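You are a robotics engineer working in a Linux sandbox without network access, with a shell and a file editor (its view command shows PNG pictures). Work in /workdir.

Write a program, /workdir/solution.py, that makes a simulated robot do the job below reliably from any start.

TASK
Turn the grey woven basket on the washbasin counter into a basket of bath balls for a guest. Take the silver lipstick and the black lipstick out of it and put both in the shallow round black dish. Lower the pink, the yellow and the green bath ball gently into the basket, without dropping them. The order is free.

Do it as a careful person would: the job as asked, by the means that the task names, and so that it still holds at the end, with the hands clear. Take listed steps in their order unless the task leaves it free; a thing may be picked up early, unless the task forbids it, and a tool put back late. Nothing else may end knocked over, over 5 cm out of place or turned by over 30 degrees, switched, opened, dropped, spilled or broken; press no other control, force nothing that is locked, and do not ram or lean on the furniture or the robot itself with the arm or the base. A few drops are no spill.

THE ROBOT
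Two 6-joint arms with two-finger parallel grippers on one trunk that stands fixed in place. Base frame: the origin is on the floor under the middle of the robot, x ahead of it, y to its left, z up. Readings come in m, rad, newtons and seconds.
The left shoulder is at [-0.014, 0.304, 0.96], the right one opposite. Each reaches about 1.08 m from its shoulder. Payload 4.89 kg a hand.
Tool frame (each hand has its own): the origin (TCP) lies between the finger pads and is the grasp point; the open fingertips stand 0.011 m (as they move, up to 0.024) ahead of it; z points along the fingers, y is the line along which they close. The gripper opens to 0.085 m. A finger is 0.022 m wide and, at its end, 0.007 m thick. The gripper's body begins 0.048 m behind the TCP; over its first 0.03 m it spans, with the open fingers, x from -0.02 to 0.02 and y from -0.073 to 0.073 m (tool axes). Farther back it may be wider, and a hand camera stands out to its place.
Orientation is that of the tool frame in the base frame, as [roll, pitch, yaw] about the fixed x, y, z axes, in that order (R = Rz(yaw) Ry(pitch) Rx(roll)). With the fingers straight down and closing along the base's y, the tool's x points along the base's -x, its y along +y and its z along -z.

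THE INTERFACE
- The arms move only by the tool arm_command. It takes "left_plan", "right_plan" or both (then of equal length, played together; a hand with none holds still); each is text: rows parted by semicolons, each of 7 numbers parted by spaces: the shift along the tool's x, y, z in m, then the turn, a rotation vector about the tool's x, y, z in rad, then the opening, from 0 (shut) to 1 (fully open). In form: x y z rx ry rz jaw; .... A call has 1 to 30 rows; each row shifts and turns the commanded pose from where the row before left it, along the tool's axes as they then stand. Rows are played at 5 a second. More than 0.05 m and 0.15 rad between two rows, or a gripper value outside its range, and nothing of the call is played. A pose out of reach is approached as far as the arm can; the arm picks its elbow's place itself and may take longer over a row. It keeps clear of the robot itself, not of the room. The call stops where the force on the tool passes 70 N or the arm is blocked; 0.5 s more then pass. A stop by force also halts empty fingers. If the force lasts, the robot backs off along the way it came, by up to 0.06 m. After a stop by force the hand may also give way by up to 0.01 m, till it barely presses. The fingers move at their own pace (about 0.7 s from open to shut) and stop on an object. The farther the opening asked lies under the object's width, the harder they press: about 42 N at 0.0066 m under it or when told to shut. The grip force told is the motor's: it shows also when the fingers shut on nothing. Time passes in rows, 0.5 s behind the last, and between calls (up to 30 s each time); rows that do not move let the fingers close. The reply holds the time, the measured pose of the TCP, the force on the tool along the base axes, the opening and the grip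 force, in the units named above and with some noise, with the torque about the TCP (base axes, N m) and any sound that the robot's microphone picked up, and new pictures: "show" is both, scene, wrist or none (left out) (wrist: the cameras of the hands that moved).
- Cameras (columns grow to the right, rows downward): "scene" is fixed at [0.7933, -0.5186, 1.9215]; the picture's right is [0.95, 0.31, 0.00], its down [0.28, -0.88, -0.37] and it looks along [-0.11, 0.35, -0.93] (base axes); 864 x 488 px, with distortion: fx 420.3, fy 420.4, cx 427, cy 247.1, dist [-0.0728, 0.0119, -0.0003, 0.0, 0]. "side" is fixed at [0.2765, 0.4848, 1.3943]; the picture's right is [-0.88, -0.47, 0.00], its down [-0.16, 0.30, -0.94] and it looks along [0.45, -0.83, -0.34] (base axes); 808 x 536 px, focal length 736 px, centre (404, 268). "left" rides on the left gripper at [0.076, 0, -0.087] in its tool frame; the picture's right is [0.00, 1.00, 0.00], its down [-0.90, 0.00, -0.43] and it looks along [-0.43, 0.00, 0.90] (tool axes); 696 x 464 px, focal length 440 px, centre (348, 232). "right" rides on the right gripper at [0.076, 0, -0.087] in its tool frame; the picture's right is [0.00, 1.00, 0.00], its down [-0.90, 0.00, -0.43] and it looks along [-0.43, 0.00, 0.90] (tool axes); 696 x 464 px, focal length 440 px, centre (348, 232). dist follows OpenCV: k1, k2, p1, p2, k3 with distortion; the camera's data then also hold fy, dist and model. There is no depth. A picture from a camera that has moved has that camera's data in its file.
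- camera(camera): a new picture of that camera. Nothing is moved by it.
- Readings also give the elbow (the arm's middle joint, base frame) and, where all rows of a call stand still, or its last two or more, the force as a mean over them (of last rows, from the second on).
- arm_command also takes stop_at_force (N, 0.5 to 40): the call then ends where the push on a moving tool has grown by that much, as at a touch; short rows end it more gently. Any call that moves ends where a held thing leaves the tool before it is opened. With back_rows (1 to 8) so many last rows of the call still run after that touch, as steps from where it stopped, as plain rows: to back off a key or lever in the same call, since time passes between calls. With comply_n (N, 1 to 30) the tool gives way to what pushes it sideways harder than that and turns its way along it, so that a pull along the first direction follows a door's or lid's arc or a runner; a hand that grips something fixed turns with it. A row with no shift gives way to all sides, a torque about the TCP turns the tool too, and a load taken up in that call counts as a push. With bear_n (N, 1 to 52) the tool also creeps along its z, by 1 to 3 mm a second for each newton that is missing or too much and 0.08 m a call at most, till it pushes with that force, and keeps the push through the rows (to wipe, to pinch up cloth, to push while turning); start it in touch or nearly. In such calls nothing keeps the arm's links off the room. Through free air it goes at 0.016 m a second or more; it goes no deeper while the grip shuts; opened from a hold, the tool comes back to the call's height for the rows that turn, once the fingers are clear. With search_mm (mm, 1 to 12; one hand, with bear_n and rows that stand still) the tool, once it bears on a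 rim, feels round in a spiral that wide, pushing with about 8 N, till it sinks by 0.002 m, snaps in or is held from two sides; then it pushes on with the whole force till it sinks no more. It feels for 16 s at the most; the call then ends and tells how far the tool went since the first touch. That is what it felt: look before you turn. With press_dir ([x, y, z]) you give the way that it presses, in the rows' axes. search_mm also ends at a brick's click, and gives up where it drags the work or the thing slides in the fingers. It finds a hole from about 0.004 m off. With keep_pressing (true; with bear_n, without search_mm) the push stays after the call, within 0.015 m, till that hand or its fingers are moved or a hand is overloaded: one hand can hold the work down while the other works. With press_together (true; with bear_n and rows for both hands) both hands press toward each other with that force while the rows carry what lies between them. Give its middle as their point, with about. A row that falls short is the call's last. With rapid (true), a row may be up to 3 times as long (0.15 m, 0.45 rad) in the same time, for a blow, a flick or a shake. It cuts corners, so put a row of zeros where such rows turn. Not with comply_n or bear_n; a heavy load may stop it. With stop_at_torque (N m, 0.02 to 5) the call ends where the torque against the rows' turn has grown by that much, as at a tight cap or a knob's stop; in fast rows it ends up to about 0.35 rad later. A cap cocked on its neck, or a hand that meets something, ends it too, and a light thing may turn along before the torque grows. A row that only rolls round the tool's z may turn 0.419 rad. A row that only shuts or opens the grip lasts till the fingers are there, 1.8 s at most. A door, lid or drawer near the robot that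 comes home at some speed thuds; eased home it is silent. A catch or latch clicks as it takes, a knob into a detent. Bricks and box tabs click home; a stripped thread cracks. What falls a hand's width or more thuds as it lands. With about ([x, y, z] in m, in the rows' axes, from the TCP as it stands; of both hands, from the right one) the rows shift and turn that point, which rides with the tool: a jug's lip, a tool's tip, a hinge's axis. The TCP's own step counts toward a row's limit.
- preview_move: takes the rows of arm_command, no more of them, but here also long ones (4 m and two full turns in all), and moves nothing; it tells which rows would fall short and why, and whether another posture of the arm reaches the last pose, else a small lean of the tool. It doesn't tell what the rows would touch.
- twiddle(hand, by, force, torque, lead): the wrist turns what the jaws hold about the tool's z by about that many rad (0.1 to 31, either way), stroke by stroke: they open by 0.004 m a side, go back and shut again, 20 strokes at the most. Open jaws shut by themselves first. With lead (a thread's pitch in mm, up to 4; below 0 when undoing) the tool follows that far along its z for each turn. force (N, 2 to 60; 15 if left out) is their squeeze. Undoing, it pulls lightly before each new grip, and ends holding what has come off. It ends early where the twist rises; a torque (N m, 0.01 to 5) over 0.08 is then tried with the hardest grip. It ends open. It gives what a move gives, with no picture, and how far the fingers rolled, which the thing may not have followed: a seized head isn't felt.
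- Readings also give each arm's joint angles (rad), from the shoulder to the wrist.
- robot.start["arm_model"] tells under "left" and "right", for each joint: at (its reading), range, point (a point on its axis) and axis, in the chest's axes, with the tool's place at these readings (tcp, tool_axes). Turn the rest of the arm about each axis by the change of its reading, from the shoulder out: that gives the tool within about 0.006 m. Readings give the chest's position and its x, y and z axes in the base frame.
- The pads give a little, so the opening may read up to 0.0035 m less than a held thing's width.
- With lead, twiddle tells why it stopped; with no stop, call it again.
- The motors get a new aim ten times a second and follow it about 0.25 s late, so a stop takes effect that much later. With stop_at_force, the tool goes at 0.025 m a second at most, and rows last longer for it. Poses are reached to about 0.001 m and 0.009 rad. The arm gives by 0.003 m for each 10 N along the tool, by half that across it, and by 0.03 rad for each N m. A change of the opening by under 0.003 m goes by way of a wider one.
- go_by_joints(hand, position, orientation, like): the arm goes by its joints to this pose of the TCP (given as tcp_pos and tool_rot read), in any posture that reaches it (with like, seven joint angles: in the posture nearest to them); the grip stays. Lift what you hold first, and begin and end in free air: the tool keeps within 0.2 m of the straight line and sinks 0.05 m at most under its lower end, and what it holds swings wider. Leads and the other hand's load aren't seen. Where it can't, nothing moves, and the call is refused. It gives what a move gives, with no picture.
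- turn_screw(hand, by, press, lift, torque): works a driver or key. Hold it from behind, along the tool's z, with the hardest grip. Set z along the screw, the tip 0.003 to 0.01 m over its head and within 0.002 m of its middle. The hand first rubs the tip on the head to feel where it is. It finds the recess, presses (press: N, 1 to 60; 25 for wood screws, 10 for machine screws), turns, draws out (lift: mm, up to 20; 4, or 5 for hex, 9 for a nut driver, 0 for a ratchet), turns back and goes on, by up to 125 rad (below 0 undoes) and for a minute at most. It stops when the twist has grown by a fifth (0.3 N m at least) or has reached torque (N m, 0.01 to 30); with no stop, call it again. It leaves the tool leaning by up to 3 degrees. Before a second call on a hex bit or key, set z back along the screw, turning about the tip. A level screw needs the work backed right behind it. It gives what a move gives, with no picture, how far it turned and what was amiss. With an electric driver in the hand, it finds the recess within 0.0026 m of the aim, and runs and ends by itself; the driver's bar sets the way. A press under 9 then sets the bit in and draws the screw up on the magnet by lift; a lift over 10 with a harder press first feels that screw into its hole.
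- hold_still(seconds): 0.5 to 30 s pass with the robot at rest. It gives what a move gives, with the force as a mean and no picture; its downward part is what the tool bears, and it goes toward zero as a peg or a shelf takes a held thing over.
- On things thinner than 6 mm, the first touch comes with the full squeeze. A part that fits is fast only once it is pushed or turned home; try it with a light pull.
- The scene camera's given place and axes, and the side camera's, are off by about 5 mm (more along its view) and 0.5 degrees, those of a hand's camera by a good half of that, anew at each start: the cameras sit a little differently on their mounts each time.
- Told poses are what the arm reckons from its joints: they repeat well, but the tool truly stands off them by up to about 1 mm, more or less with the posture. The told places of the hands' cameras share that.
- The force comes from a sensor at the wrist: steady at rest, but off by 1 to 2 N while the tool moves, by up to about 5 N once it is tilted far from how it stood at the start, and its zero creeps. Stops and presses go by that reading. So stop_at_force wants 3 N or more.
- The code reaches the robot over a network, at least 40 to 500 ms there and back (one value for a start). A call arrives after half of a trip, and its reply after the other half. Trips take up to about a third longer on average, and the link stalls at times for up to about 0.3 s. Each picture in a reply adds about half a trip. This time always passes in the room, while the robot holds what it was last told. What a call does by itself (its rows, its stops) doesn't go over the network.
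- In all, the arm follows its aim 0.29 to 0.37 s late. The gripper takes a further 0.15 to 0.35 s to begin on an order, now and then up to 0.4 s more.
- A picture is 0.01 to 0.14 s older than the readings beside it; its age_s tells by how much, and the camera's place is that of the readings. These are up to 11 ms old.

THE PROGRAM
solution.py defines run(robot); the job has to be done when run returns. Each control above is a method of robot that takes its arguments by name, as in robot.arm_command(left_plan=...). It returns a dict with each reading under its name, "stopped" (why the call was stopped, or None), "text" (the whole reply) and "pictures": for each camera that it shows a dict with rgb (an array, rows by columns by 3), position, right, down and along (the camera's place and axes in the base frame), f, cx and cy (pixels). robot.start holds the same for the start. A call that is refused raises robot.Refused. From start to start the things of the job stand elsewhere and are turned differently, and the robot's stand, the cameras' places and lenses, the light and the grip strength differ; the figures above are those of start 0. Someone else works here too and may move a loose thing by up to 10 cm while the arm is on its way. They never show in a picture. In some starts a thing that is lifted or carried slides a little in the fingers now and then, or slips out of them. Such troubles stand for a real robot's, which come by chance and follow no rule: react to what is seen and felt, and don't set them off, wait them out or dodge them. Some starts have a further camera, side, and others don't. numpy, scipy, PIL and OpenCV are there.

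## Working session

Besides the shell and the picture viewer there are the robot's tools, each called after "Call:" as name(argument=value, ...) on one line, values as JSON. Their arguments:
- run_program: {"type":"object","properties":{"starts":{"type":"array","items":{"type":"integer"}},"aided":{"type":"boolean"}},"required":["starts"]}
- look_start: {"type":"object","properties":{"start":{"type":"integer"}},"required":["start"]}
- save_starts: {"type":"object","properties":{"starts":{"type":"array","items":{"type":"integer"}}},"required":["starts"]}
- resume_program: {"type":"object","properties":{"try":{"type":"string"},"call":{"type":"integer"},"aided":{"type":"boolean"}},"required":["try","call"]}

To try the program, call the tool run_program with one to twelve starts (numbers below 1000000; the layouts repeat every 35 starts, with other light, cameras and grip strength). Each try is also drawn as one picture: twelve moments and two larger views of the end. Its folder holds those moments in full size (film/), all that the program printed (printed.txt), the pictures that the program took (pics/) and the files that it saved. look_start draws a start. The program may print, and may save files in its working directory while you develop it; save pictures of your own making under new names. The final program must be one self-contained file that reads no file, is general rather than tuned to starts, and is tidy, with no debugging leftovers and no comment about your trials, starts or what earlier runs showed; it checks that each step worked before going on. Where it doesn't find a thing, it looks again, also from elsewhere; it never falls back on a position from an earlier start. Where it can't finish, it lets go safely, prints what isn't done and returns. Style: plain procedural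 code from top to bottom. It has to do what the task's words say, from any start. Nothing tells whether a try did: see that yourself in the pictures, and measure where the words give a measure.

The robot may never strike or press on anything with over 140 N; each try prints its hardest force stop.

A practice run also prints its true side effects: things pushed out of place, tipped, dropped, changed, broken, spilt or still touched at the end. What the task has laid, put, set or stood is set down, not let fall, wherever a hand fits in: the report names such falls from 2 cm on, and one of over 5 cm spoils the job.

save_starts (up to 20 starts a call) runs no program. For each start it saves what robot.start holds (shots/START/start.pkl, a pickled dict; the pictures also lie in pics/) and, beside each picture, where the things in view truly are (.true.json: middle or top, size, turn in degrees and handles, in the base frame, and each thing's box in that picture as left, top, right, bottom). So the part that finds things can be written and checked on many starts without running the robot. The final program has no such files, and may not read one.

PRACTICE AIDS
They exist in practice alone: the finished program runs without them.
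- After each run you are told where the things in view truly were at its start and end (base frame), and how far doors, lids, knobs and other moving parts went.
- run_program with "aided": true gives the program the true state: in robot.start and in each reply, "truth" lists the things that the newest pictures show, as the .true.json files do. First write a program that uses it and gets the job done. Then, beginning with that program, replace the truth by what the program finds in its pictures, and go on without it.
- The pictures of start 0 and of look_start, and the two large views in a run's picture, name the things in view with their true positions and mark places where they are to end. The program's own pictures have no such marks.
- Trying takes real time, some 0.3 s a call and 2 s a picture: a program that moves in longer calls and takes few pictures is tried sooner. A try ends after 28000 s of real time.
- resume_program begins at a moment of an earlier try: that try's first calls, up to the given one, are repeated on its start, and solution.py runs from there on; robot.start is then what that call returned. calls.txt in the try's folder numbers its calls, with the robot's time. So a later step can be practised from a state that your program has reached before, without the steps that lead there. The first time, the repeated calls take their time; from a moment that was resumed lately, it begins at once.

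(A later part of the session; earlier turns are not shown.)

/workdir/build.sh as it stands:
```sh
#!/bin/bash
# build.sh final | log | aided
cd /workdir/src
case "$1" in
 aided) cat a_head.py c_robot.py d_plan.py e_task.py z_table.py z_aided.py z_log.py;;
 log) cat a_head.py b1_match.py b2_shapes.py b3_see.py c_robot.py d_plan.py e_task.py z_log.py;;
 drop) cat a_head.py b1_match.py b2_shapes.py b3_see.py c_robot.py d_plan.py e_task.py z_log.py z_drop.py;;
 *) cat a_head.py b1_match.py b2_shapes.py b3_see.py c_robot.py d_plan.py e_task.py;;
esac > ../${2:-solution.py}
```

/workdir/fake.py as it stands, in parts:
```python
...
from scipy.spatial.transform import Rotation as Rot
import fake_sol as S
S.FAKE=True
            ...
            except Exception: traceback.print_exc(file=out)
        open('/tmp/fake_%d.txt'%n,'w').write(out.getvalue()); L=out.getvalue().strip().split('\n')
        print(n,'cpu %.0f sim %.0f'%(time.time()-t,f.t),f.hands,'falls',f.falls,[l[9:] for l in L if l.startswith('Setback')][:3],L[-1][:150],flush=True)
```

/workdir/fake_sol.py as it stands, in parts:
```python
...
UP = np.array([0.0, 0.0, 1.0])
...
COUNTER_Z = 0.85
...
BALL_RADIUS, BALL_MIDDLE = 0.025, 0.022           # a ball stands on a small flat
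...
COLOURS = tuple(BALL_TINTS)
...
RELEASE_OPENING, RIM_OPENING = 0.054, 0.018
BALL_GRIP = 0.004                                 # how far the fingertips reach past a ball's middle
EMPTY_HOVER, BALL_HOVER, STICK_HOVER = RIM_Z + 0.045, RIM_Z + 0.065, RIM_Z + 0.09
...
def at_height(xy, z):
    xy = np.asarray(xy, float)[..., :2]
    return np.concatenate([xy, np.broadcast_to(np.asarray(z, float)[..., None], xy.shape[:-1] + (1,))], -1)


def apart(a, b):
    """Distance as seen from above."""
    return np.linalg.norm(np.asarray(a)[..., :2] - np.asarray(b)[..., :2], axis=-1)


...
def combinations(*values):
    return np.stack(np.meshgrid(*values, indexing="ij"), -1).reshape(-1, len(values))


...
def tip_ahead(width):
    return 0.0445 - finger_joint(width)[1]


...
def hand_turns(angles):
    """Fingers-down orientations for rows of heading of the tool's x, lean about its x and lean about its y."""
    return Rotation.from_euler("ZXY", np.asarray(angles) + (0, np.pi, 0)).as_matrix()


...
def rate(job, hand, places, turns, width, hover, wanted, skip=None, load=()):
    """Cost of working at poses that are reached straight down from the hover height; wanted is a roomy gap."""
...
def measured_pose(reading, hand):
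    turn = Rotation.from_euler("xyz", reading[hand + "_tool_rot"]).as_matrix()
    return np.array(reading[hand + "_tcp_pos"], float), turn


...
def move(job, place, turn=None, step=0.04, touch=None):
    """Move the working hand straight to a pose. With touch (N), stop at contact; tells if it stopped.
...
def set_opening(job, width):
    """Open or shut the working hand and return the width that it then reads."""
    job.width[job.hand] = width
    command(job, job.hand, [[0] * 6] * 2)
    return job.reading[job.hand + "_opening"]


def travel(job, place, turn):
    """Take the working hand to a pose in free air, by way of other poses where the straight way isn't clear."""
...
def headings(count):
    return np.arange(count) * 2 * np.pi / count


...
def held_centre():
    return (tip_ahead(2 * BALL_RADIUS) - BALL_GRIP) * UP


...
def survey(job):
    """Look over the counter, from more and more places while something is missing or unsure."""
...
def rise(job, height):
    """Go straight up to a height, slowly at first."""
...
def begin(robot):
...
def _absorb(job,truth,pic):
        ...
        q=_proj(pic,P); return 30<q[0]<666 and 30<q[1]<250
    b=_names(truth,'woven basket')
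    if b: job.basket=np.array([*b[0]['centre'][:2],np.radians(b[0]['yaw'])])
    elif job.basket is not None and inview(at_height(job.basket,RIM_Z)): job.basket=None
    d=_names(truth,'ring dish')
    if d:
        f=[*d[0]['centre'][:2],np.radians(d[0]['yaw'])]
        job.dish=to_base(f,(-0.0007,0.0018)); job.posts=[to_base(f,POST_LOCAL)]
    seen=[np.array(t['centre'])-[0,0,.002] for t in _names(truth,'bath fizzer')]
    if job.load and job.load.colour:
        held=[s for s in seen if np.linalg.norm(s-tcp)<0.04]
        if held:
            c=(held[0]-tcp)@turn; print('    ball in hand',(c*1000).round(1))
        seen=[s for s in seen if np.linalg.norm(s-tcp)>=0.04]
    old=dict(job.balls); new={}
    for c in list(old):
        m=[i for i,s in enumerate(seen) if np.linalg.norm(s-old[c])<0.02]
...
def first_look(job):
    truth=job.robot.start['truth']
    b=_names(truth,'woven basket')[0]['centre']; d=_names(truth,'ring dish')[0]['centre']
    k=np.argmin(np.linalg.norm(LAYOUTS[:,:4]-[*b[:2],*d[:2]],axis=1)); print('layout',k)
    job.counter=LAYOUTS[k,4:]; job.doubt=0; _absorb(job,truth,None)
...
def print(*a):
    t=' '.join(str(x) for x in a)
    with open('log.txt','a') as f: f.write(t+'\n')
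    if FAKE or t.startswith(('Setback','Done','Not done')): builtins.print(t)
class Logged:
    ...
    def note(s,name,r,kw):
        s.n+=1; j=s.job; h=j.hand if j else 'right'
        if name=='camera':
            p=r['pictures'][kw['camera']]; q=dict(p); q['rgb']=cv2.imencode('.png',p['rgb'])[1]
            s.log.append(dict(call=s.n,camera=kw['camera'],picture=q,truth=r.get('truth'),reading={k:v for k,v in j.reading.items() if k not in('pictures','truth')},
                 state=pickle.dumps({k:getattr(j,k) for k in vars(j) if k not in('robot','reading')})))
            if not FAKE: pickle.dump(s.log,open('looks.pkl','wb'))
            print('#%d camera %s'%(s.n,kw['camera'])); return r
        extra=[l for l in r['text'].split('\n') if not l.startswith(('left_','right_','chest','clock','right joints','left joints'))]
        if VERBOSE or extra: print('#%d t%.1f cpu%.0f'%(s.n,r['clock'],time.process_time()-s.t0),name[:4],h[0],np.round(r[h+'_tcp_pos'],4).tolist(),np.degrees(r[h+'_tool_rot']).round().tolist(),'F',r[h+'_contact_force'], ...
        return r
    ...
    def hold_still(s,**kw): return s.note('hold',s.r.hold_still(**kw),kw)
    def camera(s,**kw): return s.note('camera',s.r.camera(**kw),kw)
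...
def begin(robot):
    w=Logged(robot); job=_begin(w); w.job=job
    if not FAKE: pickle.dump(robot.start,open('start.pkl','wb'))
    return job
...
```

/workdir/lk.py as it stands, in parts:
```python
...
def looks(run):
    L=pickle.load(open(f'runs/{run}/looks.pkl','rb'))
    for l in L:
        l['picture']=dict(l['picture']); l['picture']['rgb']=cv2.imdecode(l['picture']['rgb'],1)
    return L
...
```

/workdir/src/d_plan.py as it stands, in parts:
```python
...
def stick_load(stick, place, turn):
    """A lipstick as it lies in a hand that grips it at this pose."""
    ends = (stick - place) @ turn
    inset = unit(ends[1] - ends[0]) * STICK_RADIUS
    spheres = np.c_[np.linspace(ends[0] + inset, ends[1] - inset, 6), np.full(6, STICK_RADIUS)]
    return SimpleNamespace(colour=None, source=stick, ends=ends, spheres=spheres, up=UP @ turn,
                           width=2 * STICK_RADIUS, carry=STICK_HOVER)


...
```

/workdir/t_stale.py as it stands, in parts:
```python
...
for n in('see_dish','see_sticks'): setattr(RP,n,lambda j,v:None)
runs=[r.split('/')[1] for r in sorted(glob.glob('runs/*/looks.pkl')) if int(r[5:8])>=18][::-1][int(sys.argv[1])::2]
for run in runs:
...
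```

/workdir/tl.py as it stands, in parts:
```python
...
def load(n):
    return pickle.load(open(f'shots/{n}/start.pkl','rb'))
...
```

```bash
cd /workdir && cat > t_hold2.py <<'E'
import glob,pickle,re,numpy as np,tl
from dmap import *
out=[]
for f in sorted(glob.glob('runs/*/looks.pkl')):
    if int(f[5:8])<13 or int(f[5:8]) in (15,16,17): continue
    L=pickle.load(open(f,'rb')); log=open(f.replace('looks.pkl','log.txt')).read(); W={int(a):float(b) for a,b in re.findall(r'^#(\d+) t.* w ([\d.]+)',log,re.M)}
    prev=None
    for i,l in enumerate(L):
        st=pickle.loads(l['state']); ld=st.get('load')
        if ld and l['truth']:
            h=l['camera']; place,turn=measured_pose(l['reading'],h); name='bath fizzer' if ld.colour else 'lipstick'
            T=[t for t in l['truth'] if t['name']==name and np.linalg.norm(t['centre']-place)<.07]
            if T:
                off=((np.array(T[0]['centre'])-place)@turn-ld.spheres[:,:3].mean(0))*1e3
                c=l['call']; ws=[]
                for k in range(c-1,0,-1):
                    if k in W:
                        if W[k]>(.0525 if ld.colour else .0245): break
                        ws.append(W[k]*1e3)
                out.append((f[5:-10],i,name,off,ws[-1],ws[0],T[0].get('tilt'),np.degrees(np.arccos(np.clip((turn@ld.up)[2],-1,1))),prev is None))
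        prev=ld
pickle.dump(out,open('/tmp/hold.pkl','wb'))
np.set_printoptions(precision=1,suppress=True,linewidth=200)
for name in('bath fizzer','lipstick'):
    R=[o for o in out if o[2]==name and o[8]]; O=np.array([o[3] for o in R]); print(name,len(R)); print(np.percentile(O,[0,5,25,50,75,95,100],axis=0).T)
    m=np.median(O,0)
    for o in R:
        if o[3][2]-m[2]>2.6 or abs(o[3][0])>4 or o[4]-o[5]>.35: print('  ',o[0],o[1],o[3],'w %.1f -> %.1f'%o[4:6],'tilt',o[6],'expected %.0f'%o[7])
E
python t_hold2.py
```

```text
bath fizzer 177
[[-2.8 -2.  -0.9 -0.2  0.5  1.7  4.2]
 [-4.  -2.3 -1.  -0.2  0.4  1.9  2.5]
 [-3.  -2.2 -1.5 -1.1 -0.5  0.8  4.4]]
   013_start28 27 [ 4.2 -1.   0.8] w 49.7 -> 49.7 tilt 13 expected 13
   013_start3 30 [1.7 2.5 2.7] w 49.2 -> 47.2 tilt 8 expected 2
   013_start33 37 [-1.3 -1.3  1.5] w 48.8 -> 48.4 tilt 23 expected 23
   013_start4 26 [-0.2 -0.5 -1.1] w 49.7 -> 49.2 tilt 41 expected 41
   014_start48 21 [-0.6  1.6 -0.7] w 49.6 -> 49.2 tilt 2 expected 2
   018_start52 25 [ 0.3 -1.9 -1.6] w 49.7 -> 49.2 tilt 2 expected 2
   018_start64 21 [1.  1.1 0.9] w 48.5 -> 47.1 tilt 0 expected 2
   021_start89 26 [1.1 0.9 0.7] w 49.7 -> 48.2 tilt 13 expected 12
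   026_start2111 21 [ 0.3 -1.4 -1.8] w 49.0 -> 48.6 tilt 2 expected 2
   031_start3503 30 [-1.5  1.6  2.9] w 49.2 -> 46.4 tilt 10 expected 2
   031_start3533 26 [ 0.5 -1.8  3.3] w 49.0 -> 46.8 tilt 8 expected 2
   031_start3533 34 [-0.7 -2.   0.2] w 49.0 -> 48.2 tilt 23 expected 23
   031_start3563 34 [1.5 2.4 3.8] w 49.3 -> 46.7 tilt 16 expected 8
   031_start3598 25 [ 1.2 -1.6  0.2] w 48.9 -> 48.4 tilt 2 expected 2
   031_start3598 34 [1.8 2.1 4.4] w 48.9 -> 46.3 tilt 11 expected 2
   032_start3533 26 [ 0.1 -2.   1.9] w 49.0 -> 46.8 tilt 9 expected 2
   032_start3533 31 [-0.3 -2.   0.1] w 49.7 -> 49.0 tilt 23 expected 23
   032_start3598 31 [ 2.5 -1.5 -2.3] w 51.2 -> 50.7 tilt 20 expected 20
lipstick 144
[[-3.8 -2.6 -1.1  0.2  1.3  2.5  5.6]
 [-1.8 -1.4 -0.5  0.1  0.4  1.   1.6]
 [-0.2  1.2  2.   2.5  2.9  3.6  4.1]]
   031_start3503 15 [ 5.6 -0.6 -0.2] w 20.3 -> 20.3 tilt 0 expected 0
   031_start3598 10 [4.5 0.4 0.3] w 20.8 -> 20.8 tilt 1 expected 0
   032_start3668 13 [-1.4  0.1  2.6] w 20.8 -> 20.4 tilt 1 expected 0
```

```bash
cd /workdir
./build.sh aided fake_sol.py; for g in 6 8 10; do sed "s/^BALL_GRIP = 0.004/BALL_GRIP = 0.0$(printf %02d $g)/" fake_sol.py > fake_sol_$g.py; sed "s/import fake_sol as S/import fake_sol_$g as S/; s#/tmp/fake_%d#/tmp/fake${g}_%d#" fake.py > fake_$g.py; done
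(export OMP_NUM_THREADS=1; for g in 6 8 10; do echo G $g; python fake_$g.py 0 4 26 33 3 28; done > /tmp/fg.txt 2>&1 &) 
./build.sh final; cat >> solution.py <<'E'


def run(robot):
    job = begin(robot); first_look(job); survey(job)
    def true_ball(near):
        T=[np.array(t['centre']) for t in robot.camera(camera=job.hand).get('truth') or [] if t['name']=='bath fizzer']
        return min(T,key=lambda c:apart(c,near)) if T else near
    for colour in COLOURS:
        ball=job.balls[colour]
        turns=hand_turns(combinations(headings(24),[0],[0])); places=ball-turns@held_centre()
        cost=rate(job,'right',places-0.008*UP,turns,0.066,BALL_HOVER,0.004,skip=ball)
        ok=np.flatnonzero(cost<3)
        if not len(ok): continue
        picks=[ok[np.argmin(cost[ok])]]
        for k in ok[np.argsort(cost[ok])]:
            if all(min((k-p)%12,(p-k)%12)>=3 for p in picks) and len(picks)<2: picks.append(k)
        for k in picks:
            set_opening(job,0.066); travel(job,at_height(places[k],EMPTY_HOVER),turns[k])
            ball[:2]=true_ball(ball)[:2]; out=[]
            for depth in (0,2,4,6,8,10,13):
                place=at_height(ball,COUNTER_Z+BALL_MIDDLE-depth/1000+tip_ahead(0.05))
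                move(job,place,step=0.01); w0=set_opening(job,0.0)
                move(job,place+0.008*UP,step=0.002); w1=job.reading['right_opening']
                w2=robot.hold_still(seconds=4)['right_opening']
                move(job,place-0.001*UP,step=0.003,touch=3); set_opening(job,0.066)
                out.append('%d: %.1f %.1f %.1f'%(depth,w0*1e3,w1*1e3,w2*1e3))
            print(colour,k*15,' | '.join(out)); rise(job,EMPTY_HOVER)
E
python -m py_compile solution.py
```

```text
(no output)
```

Call:
run_program(starts=[7011,7002], aided=true)

```text
start 7011: the program ran to its end; ended at 433 s after 195 calls; force stops 0; side effects: none; picture: runs/035_start7011/film.png
truly, at the start (base frame, m): lipstick middle [0.808, -0.287, 0.887], turned 39.0 degrees; ring dish middle [0.92, -0.437, 0.912], turned -135.0 degrees; lipstick middle [0.855, -0.311, 0.887], turned 39.0 degrees; bath fizzer middle [0.742, -0.105, 0.874], turned 143.0 degrees; woven basket middle [0.809, -0.314, 0.894], turned 29.0 degrees; bath fizzer middle [0.683, -0.158, 0.874], turned -147.0 degrees; bath fizzer middle [0.665, -0.262, 0.874], turned -125.0 degrees; basin tap lever middle [0.707, -0.698, 0.953], turned to -0.0 degrees (shut 0.0, open 25.0); basin tap heat collar middle [0.72, -0.711, 0.936], turned to 0.0 degrees (shut 45.0, open -45.0); soap dispenser pump middle [0.907, -0.566, 1.029], slid to -0.0 (shut 0.0, open 0.014); lipstick cap middle [0.808, -0.287, 0.904], turned 39.0 degrees; worn soap middle [0.782, -0.619, 0.883], turned -123.0 degrees; lipstick cap middle [0.855, -0.311, 0.904], turned 39.0 degrees
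truly, at the end (base frame, m): lipstick middle [0.808, -0.287, 0.887], turned 39.0 degrees; ring dish middle [0.92, -0.437, 0.912], turned -135.0 degrees; lipstick middle [0.855, -0.311, 0.887], turned 39.0 degrees; bath fizzer middle [0.742, -0.105, 0.874], turned 143.0 degrees; woven basket middle [0.809, -0.314, 0.894], turned 29.0 degrees; bath fizzer middle [0.685, -0.158, 0.874], turned -150.0 degrees; bath fizzer middle [0.664, -0.264, 0.874], turned -120.0 degrees; lipstick cap middle [0.808, -0.287, 0.904], turned 39.0 degrees; lipstick cap middle [0.855, -0.311, 0.904], turned 39.0 degrees; room spray bottle middle [0.839, -0.086, 1.179], turned 155.0 degrees; scent refill box middle [0.879, -0.132, 1.169], turned -129.0 degrees; squeezed toothpaste tube middle [0.972, -0.319, 0.86], turned -135.0 degrees; spray trigger middle [0.851, -0.061, 1.238], turned to -0.0 degrees (shut 0.0, open 22.0); toothbrush middle [0.999, -0.451, 0.946], turned -174.0 degrees; worn soap middle [0.782, -0.619, 0.883], turned -123.0 degrees; soap dispenser pump middle [0.907, -0.566, 1.029], slid to -0.0 (shut 0.0, open 0.014)
truly, parts that move: basin tap lever turns from 0 (shut) to 25 (open) degrees: -0 at the start, -0 to -0 on the way, -0 at the end; basin tap heat collar turns from 45 (shut) to -45 (open) degrees: 0 at the start, 0 to 0 on the way, 0 at the end; soap dispenser pump slides from 0 (shut) to 14 (open) mm: -0 at the start, -0 to -0 on the way, -0 at the end; spray trigger turns from 0 (shut) to 22 (open) degrees: -0 at the start, -0 to -0 on the way, -0 at the end
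yellow 330 0: 45.2 35.3 35.3 | 2: 49.7 49.7 49.7 | 4: 49.7 49.7 49.7 | 6: 49.7 49.7 49.7 | 8: 49.7 49.7 49.7 | 10: 49.7 49.7 49.7 | 13: 49.7 49.7 49.7
yellow 285 0: 43.6 34.7 34.4 | 2: 48.1 48.1 48.1 | 4: 48.1 48.1 48.1 | 6: 48.1 48.1 48.1 | 8: 48.1 48.1 48.1 | 10: 48.1 48.1 48.1 | 13: 48.1 48.1 48.1
green 285 0: 43.9 34.4 34.4 | 2: 48.1 48.1 48.1 | 4: 48.1 48.1 48.1 | 6: 48.1 48.1 48.1 | 8: 48.1 48.1 48.1 | 10: 48.1 48.1 48.1 | 13: 48.1 48.1 48.1
green 240 0: 50.0 50.0 50.0 | 2: 50.0 50.0 50.0 | 4: 50.0 50.0 50.0 | 6: 49.7 49.7 49.7 | 8: 49.7 49.7 49.7 | 10: 49.7 49.7 49.7 | 13: 49.7 49.7 49.7

start 7002: the program ran to its end; ended at 226 s after 101 calls; force stops 0; side effects: none; picture: runs/035_start7002/film.png
truly, at the start (base frame, m): lipstick middle [0.817, -0.306, 0.887], turned -27.0 degrees; ring dish middle [0.92, -0.437, 0.912], turned -135.0 degrees; lipstick middle [0.815, -0.359, 0.887], turned -27.0 degrees; bath fizzer middle [0.81, -0.15, 0.874], turned -140.0 degrees; woven basket middle [0.793, -0.318, 0.894], turned -37.0 degrees; bath fizzer middle [0.883, -0.244, 0.874], turned 61.0 degrees; bath fizzer middle [0.66, -0.252, 0.874], turned -175.0 degrees; basin tap lever middle [0.707, -0.698, 0.953], turned to -0.0 degrees (shut 0.0, open 25.0); basin tap heat collar middle [0.72, -0.711, 0.936], turned to 0.0 degrees (shut 45.0, open -45.0)
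truly, at the end (base frame, m): lipstick middle [0.817, -0.306, 0.887], turned -27.0 degrees; ring dish middle [0.92, -0.437, 0.912], turned -135.0 degrees; lipstick middle [0.815, -0.359, 0.887], turned -27.0 degrees; bath fizzer middle [0.81, -0.15, 0.874], turned -140.0 degrees; woven basket middle [0.793, -0.318, 0.894], turned -37.0 degrees; bath fizzer middle [0.883, -0.244, 0.874], turned 61.0 degrees; bath fizzer middle [0.665, -0.256, 0.874], turned 180.0 degrees; lipstick cap middle [0.817, -0.306, 0.904], turned -27.0 degrees; lipstick cap middle [0.815, -0.359, 0.904], turned -27.0 degrees; room spray bottle middle [0.839, -0.086, 1.179], turned 155.0 degrees; scent refill box middle [0.879, -0.132, 1.169], turned -129.0 degrees; squeezed toothpaste tube middle [0.972, -0.319, 0.86], turned -135.0 degrees; spray trigger middle [0.851, -0.061, 1.238], turned to -0.0 degrees (shut 0.0, open 22.0); toothbrush middle [0.999, -0.451, 0.946], turned -174.0 degrees; candle glass middle [0.923, 0.007, 1.117], turned -135.0 degrees; squeezed toothpaste tube cap middle [1.021, -0.367, 0.867], turned -135.0 degrees
truly, parts that move: basin tap lever turns from 0 (shut) to 25 (open) degrees: -0 at the start, -0 to -0 on the way, -0 at the end; basin tap heat collar turns from 45 (shut) to -45 (open) degrees: 0 at the start, 0 to 0 on the way, 0 at the end; spray trigger turns from 0 (shut) to 22 (open) degrees: -0 at the start, -0 to -0 on the way, -0 at the end; soap dispenser pump slides from 0 (shut) to 14 (open) mm: -0 at the start, -0 to -0 on the way, -0 at the end
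green 330 0: 49.5 49.5 49.5 | 2: 49.5 49.5 49.5 | 4: 49.5 49.5 49.5 | 6: 49.5 49.5 49.5 | 8: 49.5 49.5 49.5 | 10: 49.5 49.5 49.5 | 13: 49.1 49.1 49.1
green 285 0: 47.6 43.7 43.7 | 2: 48.4 48.4 48.4 | 4: 48.0 48.0 48.0 | 6: 48.0 48.0 48.0 | 8: 48.0 48.0 48.0 | 10: 48.0 48.0 48.0 | 13: 48.0 48.0 48.0
```

```bash
cd /workdir; cat /tmp/fg.txt; cat build.sh; md5sum solution.py final_v3.py; wc -l src/*; ps aux | grep python | head
```

```text
G 6
0 cpu 17 sim 169 {'right'} falls [0, 0, 0, 9, 13] [] Done: the lipsticks are in the dish, the balls in the basket.
4 cpu 22 sim 199 {'right'} falls [0, 0, 0, 9, 13] [] Done: the lipsticks are in the dish, the balls in the basket.
26 cpu 15 sim 170 {'right'} falls [0, 0, 0, 1, 8] [] Done: the lipsticks are in the dish, the balls in the basket.
33 cpu 28 sim 250 {'right'} falls [0, 0, 0, 0, 10, 8] [] Done: the lipsticks are in the dish, the balls in the basket.
3 cpu 21 sim 221 {'right'} falls [0, 0, 0, 0, 10, 9] [] Done: the lipsticks are in the dish, the balls in the basket.
28 cpu 41 sim 266 {'right', 'left'} falls [0, 0, 0, 18, 18, 22] [] Done: the lipsticks are in the dish, the balls in the basket.
G 8
0 cpu 13 sim 169 {'right'} falls [0, 0, 0, 11, 15] [] Done: the lipsticks are in the dish, the balls in the basket.
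4 cpu 26 sim 218 {'right'} falls [0, 0, 0, 11, 14] [] Done: the lipsticks are in the dish, the balls in the basket.
26 cpu 12 sim 162 {'right'} falls [0, 0, 0, 11, 15] [] Done: the lipsticks are in the dish, the balls in the basket.
33 cpu 29 sim 244 {'right'} falls [0, 0, 0, 0, 14, 9] [] Done: the lipsticks are in the dish, the balls in the basket.
3 cpu 31 sim 198 {'right'} falls [0, 0, 0, 0, 9, 17] [] Done: the lipsticks are in the dish, the balls in the basket.
28 cpu 17 sim 97 {'right', 'left'} falls [0, 0, 0] ['no clear pose to take a bath ball', 'no clear pose to take a bath ball', 'no clear pose to take a bath ball'] Not done: the pink bath ball is not in the basket; the yellow bath ball is not in the basket; the green bath ball is not in the basket
G 10
0 cpu 20 sim 169 {'right'} falls [0, 0, 1, 11, 18] [] Done: the lipsticks are in the dish, the balls in the basket.
4 cpu 27 sim 218 {'right'} falls [0, 0, 1, 11, 18] [] Done: the lipsticks are in the dish, the balls in the basket.
26 cpu 16 sim 153 {'right'} falls [0, 0, 1, 11, 18] [] Done: the lipsticks are in the dish, the balls in the basket.
33 cpu 34 sim 244 {'right'} falls [0, 0, 0, 1, 16, 11] [] Done: the lipsticks are in the dish, the balls in the basket.
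3 cpu 43 sim 216 {'right'} falls [0, 0, 0, 1, 16, 11] [] Done: the lipsticks are in the dish, the balls in the basket.
28 cpu 45 sim 258 {'left', 'right'} falls [0, 0, 0, 20, 25, 23] [] Done: the lipsticks are in the dish, the balls in the basket.
#!/bin/bash
# build.sh final | log | aided
cd /workdir/src
case "$1" in
 aided) cat a_head.py c_robot.py d_plan.py e_task.py z_table.py z_aided.py z_log.py;;
 log) cat a_head.py b1_match.py b2_shapes.py b3_see.py c_robot.py d_plan.py e_task.py z_log.py;;
 drop) cat a_head.py b1_match.py b2_shapes.py b3_see.py c_robot.py d_plan.py e_task.py z_log.py z_drop.py;;
 *) cat a_head.py b1_match.py b2_shapes.py b3_see.py c_robot.py d_plan.py e_task.py;;
esac > ../${2:-solution.py}
744fb9ad86801371e2ac823b3be8f6d0  solution.py
a289ea0f1d707f8a01885f1bb7a3f4be  final_v3.py
  123 src/a_head.py
   96 src/b1_match.py
   73 src/b2_shapes.py
  336 src/b3_see.py
  334 src/c_robot.py
  427 src/d_plan.py
  308 src/e_task.py
   73 src/z_aided.py
   15 src/z_drop.py
   57 src/z_log.py
    3 src/z_table.py
 1845 total
agent    12586  0.0  0.0   4320  2656 ?        S    02:03   0:00 grep python
```

```bash
cd /workdir; cat src/a_head.py; cat src/e_task.py
```

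```text
"""Empty the basket of its two lipsticks into the dish, then lower the three bath balls into it.

The counter is found in the fixed camera's picture and the loose things with a hand camera. Each
grasp, set-down and path is chosen by a search that keeps hand and arm clear of the room, and each
is looked at again just before it is made and checked afterwards. Lengths are in m, angles in rad.
"""
from functools import lru_cache
from types import SimpleNamespace

import cv2
import numpy as np
from scipy.optimize import linear_sum_assignment
from scipy.sparse.csgraph import dijkstra
from scipy.spatial.distance import cdist
from scipy.spatial.transform import Rotation

UP = np.array([0.0, 0.0, 1.0])

# The furniture, in the counter's own frame: the origin is its back corner at the side wall,
# u points toward the mirror, v toward the side wall, and heights count from its top.
COUNTER_Z = 0.85
COUNTER_SIZE = (0.516, 0.98)
BASIN_MIDDLE, BASIN_RADII, BASIN_RIM = (-0.256, -0.489), (0.238, 0.270), 0.02
KEEP_OUT = np.array([
    [[0.0, -2.0, -1.0], [1.0, 2.0, 2.0]],         # mirror wall
    [[-0.36, 0.0, -1.0], [1.0, 2.0, 2.0]],        # side wall
    [[-1.2, -2.0, -1.0], [1.0, -0.96, 2.0]],      # far wall
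    [[-0.555, 0.0, -1.0], [0.0, 2.0, 0.235]],     # shelf
    [[-0.48, -0.01, 0.22], [0.0, 2.0, 0.45]],     # what stands on the shelf
    [[-0.88, 0.10, 0.48], [0.0, 2.0, 2.0]],       # water heater
    [[-0.09, -0.33, 0.0], [0.0, 0.0, 0.195]],     # toiletries along the mirror
    [[-0.21, -0.53, 0.0], [0.0, -0.45, 0.13]],    # tap
], np.float32)

# The things of the job.
BASKET_INNER = np.array([0.0595, 0.0495])         # half length and half width
BASKET_WALL, BASKET_HEIGHT = 0.0037, 0.088
FLOOR_Z, RIM_Z = COUNTER_Z + 0.004, COUNTER_Z + BASKET_HEIGHT
DISH_RADIUS, DISH_HEIGHT, POST_RADIUS, POST_HEIGHT = 0.0545, 0.022, 0.0045, 0.125
POST_PLACES = DISH_RADIUS * np.c_[np.cos(np.radians(range(0, 360, 3))), np.sin(np.radians(range(0, 360, 3)))]
BALL_RADIUS, BALL_MIDDLE = 0.025, 0.022           # a ball stands on a small flat
BALL_PROFILE = ((-1, -0.6, -0.35, 0, 0.33, 0.6, 1), (0.024, 0.0277, 0.0271, 0.0248, 0.0238, 0.0248, 0.024))
STICK_RADIUS, STICK_LENGTH, CAP_RADIUS, CAP_LENGTH = 0.0105, 0.072, 0.0102, 0.044
STICK_TOP_Z = FLOOR_Z + STICK_LENGTH
STICK_SPACING = 0.031                             # nearer than this, the square bases of two lipsticks may touch
DISH_FLOOR_Z = COUNTER_Z + 0.005
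BALL_TINTS = {"pink": (0.07, -0.17), "yellow": (-0.02, 0.08), "green": (-0.17, -0.045)}      # log R/G and G/B
COLOURS = tuple(BALL_TINTS)
SPOTS = (np.arange(-17, 18) * 0.002, np.arange(-12, 13) * 0.002)      # places for a ball along and across the basket
CORNER_SPOTS = np.array([(1, 1), (1, -1), (-1, 1), (-1, -1)]) * (BASKET_INNER - BALL_RADIUS)
SURVEY_POINTS = [(-0.29, -0.14, 0.44), (-0.16, -0.15, 0.32), (-0.42, -0.13, 0.3), (-0.4, -0.35, 0.4), (-0.3, -0.8, 0.4)]

BLURS = (1, 1.6, 3, 6)                            # edges are matched at these tolerances, in pixels
GLARE = np.log(238)                               # a brighter pixel has lost its tint

# The hand.
FULL_OPENING = 0.085
CAMERA_PLACE = np.array([0.076, 0.0, -0.087])
STICK_OPENINGS, BALL_OPENINGS = (0.034, 0.028), (0.07, 0.06)
RELEASE_OPENING, RIM_OPENING = 0.054, 0.018
BALL_GRIP = 0.004                                 # how far the fingertips reach past a ball's middle
EMPTY_HOVER, BALL_HOVER, STICK_HOVER = RIM_Z + 0.045, RIM_Z + 0.065, RIM_Z + 0.09
LIFT_STEP = 0.00025                               # heights over the basket's floor are tabulated in these steps
ROOMY, SMALL_SHIFT = 450, 0.04                    # ways to let go that are plenty; a shift that needn't be undone
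ROOM_MARGIN, ARM_MARGIN, PATH_MARGIN = 0.008, 0.012, 0.008


class Setback(Exception):
    """A step did not work out; the job looks again and goes on from what it sees."""


def unit(v):
    return v / np.linalg.norm(v, axis=-1, keepdims=True)


def at_height(xy, z):
    xy = np.asarray(xy, float)[..., :2]
    return np.concatenate([xy, np.broadcast_to(np.asarray(z, float)[..., None], xy.shape[:-1] + (1,))], -1)


def apart(a, b):
    """Distance as seen from above."""
    return np.linalg.norm(np.asarray(a)[..., :2] - np.asarray(b)[..., :2], axis=-1)


def to_local(frame, points):
    """Base x and y in the axes of a frame (x, y, turn)."""
    c, s = float(np.cos(frame[2])), float(np.sin(frame[2]))
    x, y = points[..., 0] - float(frame[0]), points[..., 1] - float(frame[1])
    return np.stack([c * x + s * y, c * y - s * x], -1)


def to_base(frame, points):
    c, s = np.cos(frame[2]), np.sin(frame[2])
    points = np.asarray(points, float)
    x, y = points[..., 0], points[..., 1]
    return np.stack([frame[0] + c * x - s * y, frame[1] + s * x + c * y], -1)


def combinations(*values):
    return np.stack(np.meshgrid(*values, indexing="ij"), -1).reshape(-1, len(values))


def ring(count):
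    angles = np.arange(count) * 2 * np.pi / count
    return np.stack([np.cos(angles), np.sin(angles)], -1)


def stands(stick):
    """Whether a lipstick, given by its bottom and its top, is upright."""
    return stick[1, 2] - stick[0, 2] > 0.9 * STICK_LENGTH


def in_basket(job, point):
    return job.basket is not None and np.all(np.abs(to_local(job.basket, point)) < BASKET_INNER + BASKET_WALL / 2, -1)


def sticks_in_basket(job):
    return any(in_basket(job, stick.mean(0)) for stick in job.sticks)


def in_dish(job, point):
    return job.dish is not None and apart(point, job.dish) < DISH_RADIUS - 0.008


# ---------------------------------------------------------------- the job

def sticks_to_move(job):
    return [stick for stick in job.sticks if not in_dish(job, stick.mean(0))]


def balls_to_move(job):
    return [colour for colour, ball in job.balls.items() if not in_basket(job, ball)]


def look_at(job, target, distance):
    """Take a hand camera to a clear pose over the target, a new one each time, and look; with none, look from here."""
    turns = hand_turns(combinations(headings(24), np.radians([-15, 0, 15]), np.radians([-30, -15, 0, 15, 30])))
    sight = turns @ unit(np.array([-0.33, 0.0, 0.94]))
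    cameras = target - distance * sight
    places = cameras - turns @ CAMERA_PLACE
    cost = 3 * np.arccos(-sight[:, 2]) + sum(np.linalg.norm(cameras - view, axis=-1) < 0.06 for view in job.views)
    views = []
    for hand in [job.hand] if job.load else job.arms:
        slack, gap = clearance(job, hand, places, turns, job.width[hand], load=job.load.spheres if job.load else ())
        slack[gap <= 0.02] = -1
        views.append(choice(hand, places, turns, cost + strain(job, hand, places, turns, slack)))
    view = min(views, key=lambda option: option.cost)
    if np.isfinite(view.cost):
        job.views = job.views[-3:] + [view.place + view.turn @ CAMERA_PLACE]
        take_over(job, view.hand)
        travel(job, view.place, view.turn)
    look(job)


def missing(job):
    """Names of the things whose place is not known."""
    held = job.load.colour or "lipstick" if job.load else None
    names = [name for name in ("basket", "dish") if getattr(job, name) is None]
    names += [colour + " bath ball" for colour in COLOURS if colour not in job.balls and colour != held]
    return names + ["lipstick"] * (2 - len(job.sticks) - (held == "lipstick"))


def post_unsure(job):
    return job.dish is not None and np.ptp(job.posts, axis=0).max() > 0.015


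def survey(job):
    """Look over the counter, from more and more places while something is missing or unsure."""
    job.surveying = True
    for number, (u, v, distance) in enumerate(SURVEY_POINTS):
        look_at(job, at_height(to_base(job.counter, (u, v)), COUNTER_Z), distance)
        if job.basket is not None and "lipstick" in missing(job):
            look_at(job, at_height(job.basket, RIM_Z), 0.16 if number % 2 else 0.22)
        if job.dish is not None and ("lipstick" in missing(job) or post_unsure(job)):
            look_at(job, at_height(job.dish, COUNTER_Z + POST_HEIGHT / 2), 0.24)
        if not (missing(job) or job.doubt or post_unsure(job)):
            break
    job.surveying, job.unfound = False, len(missing(job))


def hover_over(job, plan, pose=None):
    """Go over the planned pose, look and plan anew, until the new plan is for the spot that was looked at.

    The fingers narrow before the move and widen after it, where there is known to be room for that.
    Returns the pose, or None if the look shows that there is nothing to do.
    """
    pose, before = pose or plan(), None
    for _ in range(5):
        if pose is None:
            return None
        take_over(job, pose.hand)
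        if not job.load and job.width[job.hand] > pose.opening:
            set_opening(job, pose.opening)
        travel(job, at_height(pose.place + pose.entry, pose.hover), pose.turn)
        if not job.load and job.width[job.hand] < pose.opening:
            set_opening(job, pose.opening)
        if before and pose.hand == before.hand and apart(pose.place, before.place) < 0.02:
            return pose
        look(job)
        if job.basket is None or job.dish is None:
            break
        before, pose = pose, plan()
    raise Setback("the things are not where they were")


def lower(job, *places):
    """Go down by way of these places, slowly to the last, until a touch; returns the height left over it."""
    for place in places:
        slow = place is places[-1]
        if move(job, place, step=0.002 if slow else 0.005, touch=3 if slow else 4):
            break
    return job.aim[job.hand][0][2] - places[-1][2]


def rise(job, height):
    """Go straight up to a height, slowly at first."""
    place = job.aim[job.hand][0]
    if place[2] < height - 0.04:
        move(job, place + 0.03 * UP, step=0.008)
    if place[2] < height - 0.001:
        move(job, at_height(place, height), step=0.02)


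def holding(job):
    return abs(job.reading[job.hand + "_opening"] - job.load.width) < 0.008


def pick_up(job, plan):
    """Grip a thing and lift it. A ball that reads narrow is held above its middle, and is gripped anew."""
    grasp = hover_over(job, lambda: plan(job))
    if lower(job, grasp.place + 0.004 * UP, grasp.place) > 0.002:
        raise Setback("the fingers met something on the way down")
    job.load = grasp.load
    if 0.04 < set_opening(job, 0.0) < 2 * BALL_RADIUS - 0.0024 and job.load.colour:
        set_opening(job, grasp.opening)
        move(job, grasp.place + 0.003 * grasp.turn[:, 2], step=0.002, touch=3)
        set_opening(job, 0.0)
    if not holding(job):
        job.load = None
        set_opening(job, grasp.opening)
        raise Setback("the grip missed")
    job.sticks = [stick for stick in job.sticks if stick is not job.load.source]
    job.balls.pop(job.load.colour, None)
    rise(job, job.load.carry)


def let_go(job, opening):
    """Open the hand, note where the thing was left, and draw the hand up."""
    place, turn = job.aim[job.hand]
    if job.load.colour:
        job.balls[job.load.colour] = at_height(place + turn @ job.load.spheres[0, :3], FLOOR_Z + BALL_MIDDLE)
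    else:
        job.sticks.append(place + job.load.ends @ turn.T)
    job.load = None
    set_opening(job, opening)
    rise(job, EMPTY_HOVER)


def put_stick(job):
    """Lower the lipstick until it touches, and let go only if that is at the height planned."""
    pose = hover_over(job, lambda: cheapest([plan_stick_place(job, job.hand, job.load)], "set the lipstick down"))
    dish = job.dish
    touched = move(job, pose.place + 0.02 * UP, step=0.005, touch=4)
    if not touched and in_dish(job, pose.place):
        look(job)
        if job.dish is None or apart(job.dish, dish) > 0.008:
            raise Setback("the dish has moved")
    if not touched:
        touched = move(job, pose.place - (0.01 + 0.008 * len(job.failed_poses)) * UP, step=0.002, touch=3)
    if not touched or job.aim[job.hand][0][2] > pose.place[2] + 0.018:
        raise Setback("the lipstick did not come to rest where it should")
    let_go(job, pose.opening)
    look(job)


def put_ball(job):
    """Lower the ball into the basket as far as the fingers fit, and let go only if it is near the floor."""
    pose = hover_over(job, lambda: cheapest([basket_place(job, job.hand, job.load.up)], "lower the ball"))
    to_rim = RIM_Z - FLOOR_Z - BALL_MIDDLE - pose.lift
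    depth = 0.004 if pose.lift < 0.002 else 0.001
    way = [pose.place + max(to_rim - 0.03, 0.004) * UP, pose.place - depth * UP]
    if pose.entry.any():
        way.insert(0, pose.place + pose.entry + max(to_rim - 0.006, 0.008) * UP)
    lift = lower(job, *way) + pose.lift - depth
    if lift > min(max(0.015, pose.lift + 0.004) + 0.003 * len(job.failed_poses), 0.046):
        raise Setback("the ball could not be lowered nearer than %.0f mm to the basket's floor" % (1000 * lift))
    let_go(job, pose.opening)
    look_at(job, at_height(job.basket, RIM_Z), 0.2)


def make_room(job, push):
    """Push a ball in the basket toward a corner, and look where it has come to lie."""
    job.pushes += 1
    push = hover_over(job, lambda: plan_push(job), push)
    if push is None:
        return
    if lower(job, push.place + 0.004 * UP, push.place) > 0.002:
        raise Setback("the fingers met something in the basket")
    move(job, push.place + push.shift, step=0.003, touch=7)
    push.ball += job.aim[job.hand][0] - push.place - 0.003 * unit(push.shift)
    move(job, job.aim[job.hand][0] - 0.002 * unit(push.shift))
    rise(job, push.hover)
    look_at(job, at_height(job.basket, RIM_Z), 0.2)


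def shift_basket(job, shift):
    """Slide the basket by its wall, unless a closer look shows that the way is not free."""
    job.slides += 1
    grasp = hover_over(job, lambda: rim_grasp(job, shift, leeway=0.002))
    if grasp is None:
        return
    if lower(job, grasp.place + 0.004 * UP, grasp.place) > 0.002:
        raise Setback("the fingers met something at the basket's wall")
    if set_opening(job, 0.0) > 0.001:
        move(job, grasp.place + shift + 0.001 * UP, step=0.003, touch=12)
    made = at_height(job.aim[job.hand][0] - grasp.place, 0)
    for thing in [*job.sticks, *job.balls.values()]:
        thing += made * np.all(in_basket(job, thing))
    if job.basket_home is None:
        job.basket_home = job.basket
    job.basket = job.basket + made
    set_opening(job, grasp.opening)
    rise(job, grasp.hover)
    look_at(job, at_height(job.basket, RIM_Z), 0.22)


def next_step(job):
    """Do what comes next, going by what was last seen. Tells whether there was anything to do."""
    balls_first = len(job.failed_poses) > 3 and balls_to_move(job) and not sticks_in_basket(job)
    if job.surveying or len(missing(job)) > job.unfound:
        survey(job)
    elif job.basket is None or job.dish is None:
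        raise Setback("the basket or the dish is not to be seen")
    elif job.load:
        (put_ball if job.load.colour else put_stick)(job)
    elif len(job.failed_poses) > 1 and job.slides < 5 and (shift := plan_clearing(job)) is not None:
        shift_basket(job, shift)
    elif balls_to_move(job) and job.slides < 3 and (shift := plan_shift(job)) is not None:
        shift_basket(job, shift)
    elif sticks_to_move(job) and not balls_first:
        pick_up(job, plan_stick)
    elif balls_to_move(job) and job.pushes < 6 and (push := plan_push(job)):
        make_room(job, push)
    elif balls_to_move(job):
        pick_up(job, plan_ball)
    elif (shift := plan_return(job)) is not None:
        shift_basket(job, shift)
    else:
        survey(job)
        return bool(sticks_to_move(job) or balls_to_move(job)) or plan_return(job) is not None
    return True


def recover(job, setback):
    """After a setback: find out whether the load is still held, and draw the hand up."""
    print("Setback:", setback)
    job.failed_poses.append(job.goal or job.aim[job.hand])
    job.surveying = True
    job.reading = job.robot.hold_still(seconds=1.0)
    if job.load and not holding(job):
        job.load = None
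    try:
        rise(job, job.load.carry if job.load else EMPTY_HOVER)
    except Setback as further:
        print("Setback:", further)


def begin(robot):
    start = robot.start
    arms = {hand: read_arm(start, hand) for hand in ("right", "left")}
    arms = {hand: arm for hand, arm in arms.items() if starts_as_modelled(start, hand, arm)}
    home = {hand: measured_pose(start, hand) for hand in arms}
    resting = {"right": resting_spheres(start, "left"), "left": resting_spheres(start, "right")}
    return SimpleNamespace(
        robot=robot, reading=start, hand=next(iter(arms), None), arms=arms, home=home, aim=dict(home), goal=None,
        resting=resting, width=dict.fromkeys(arms, FULL_OPENING), load=None, failed_poses=[], pushes=0, slides=0,
        mountings={}, whites={hand: [] for hand in arms}, views=[], surveying=True, unfound=0, counter=None,
        doubt=0.025, basket=None, basket_home=None, dish=None, posts=[], post_votes=None, balls={}, sticks=[],
        sightings=[])


def set_aside(job):
    """Put what is held down on a free part of the counter."""
    spots = to_base(job.counter, combinations(np.arange(-0.48, -0.2, 0.04), np.arange(-0.32, -0.05, 0.04)))
    pose = cheapest([set_down_pose(job, job.hand, job.load, job.load.up, spots, COUNTER_Z)], "set the load aside")
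    travel(job, at_height(pose.place, pose.hover), pose.turn)
    lower(job, pose.place + 0.01 * UP, pose.place - 0.008 * UP)
    let_go(job, pose.opening)


def finish(job):
    """Leave the hands empty and clear of the counter, and say what is not done."""
    for attempt in range(4):
        try:
            if job.load:
                set_aside(job)
            while attempt < 2 and (shift := plan_return(job)) is not None:
                shift_basket(job, shift)
            travel(job, *job.home[job.hand])
            break
        except Setback as setback:
            recover(job, setback)
    undone = ["the %s was not found" % name for name in missing(job)]
    undone += ["a lipstick is not in the dish" for _ in sticks_to_move(job)]
    undone += ["the %s bath ball is not in the basket" % colour for colour in balls_to_move(job)]
    undone += ["the basket is not back in its place"] * bool(basket_displaced(job))
    undone += ["the hand still holds something"] * bool(job.load)
    if undone:
        print("Not done:", "; ".join(undone))
    else:
        print("Done: the lipsticks are in the dish, the balls in the basket.")


def run(robot):
    job = begin(robot)
    first_look(job)
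    if job.counter is None or not job.arms:
        reason = "no camera shows the washbasin counter" if job.arms else "neither arm starts in a usable posture"
        print("Not done: %s, so nothing was moved." % reason)
        return
    for _ in range(60):
        held = job.load
        try:
            if len(job.failed_poses) > 7 or not next_step(job):
                break
            if held and not job.load:
                job.failed_poses, job.pushes, job.slides = [], 0, 0
        except Setback as setback:
            recover(job, setback)
    finish(job)
```

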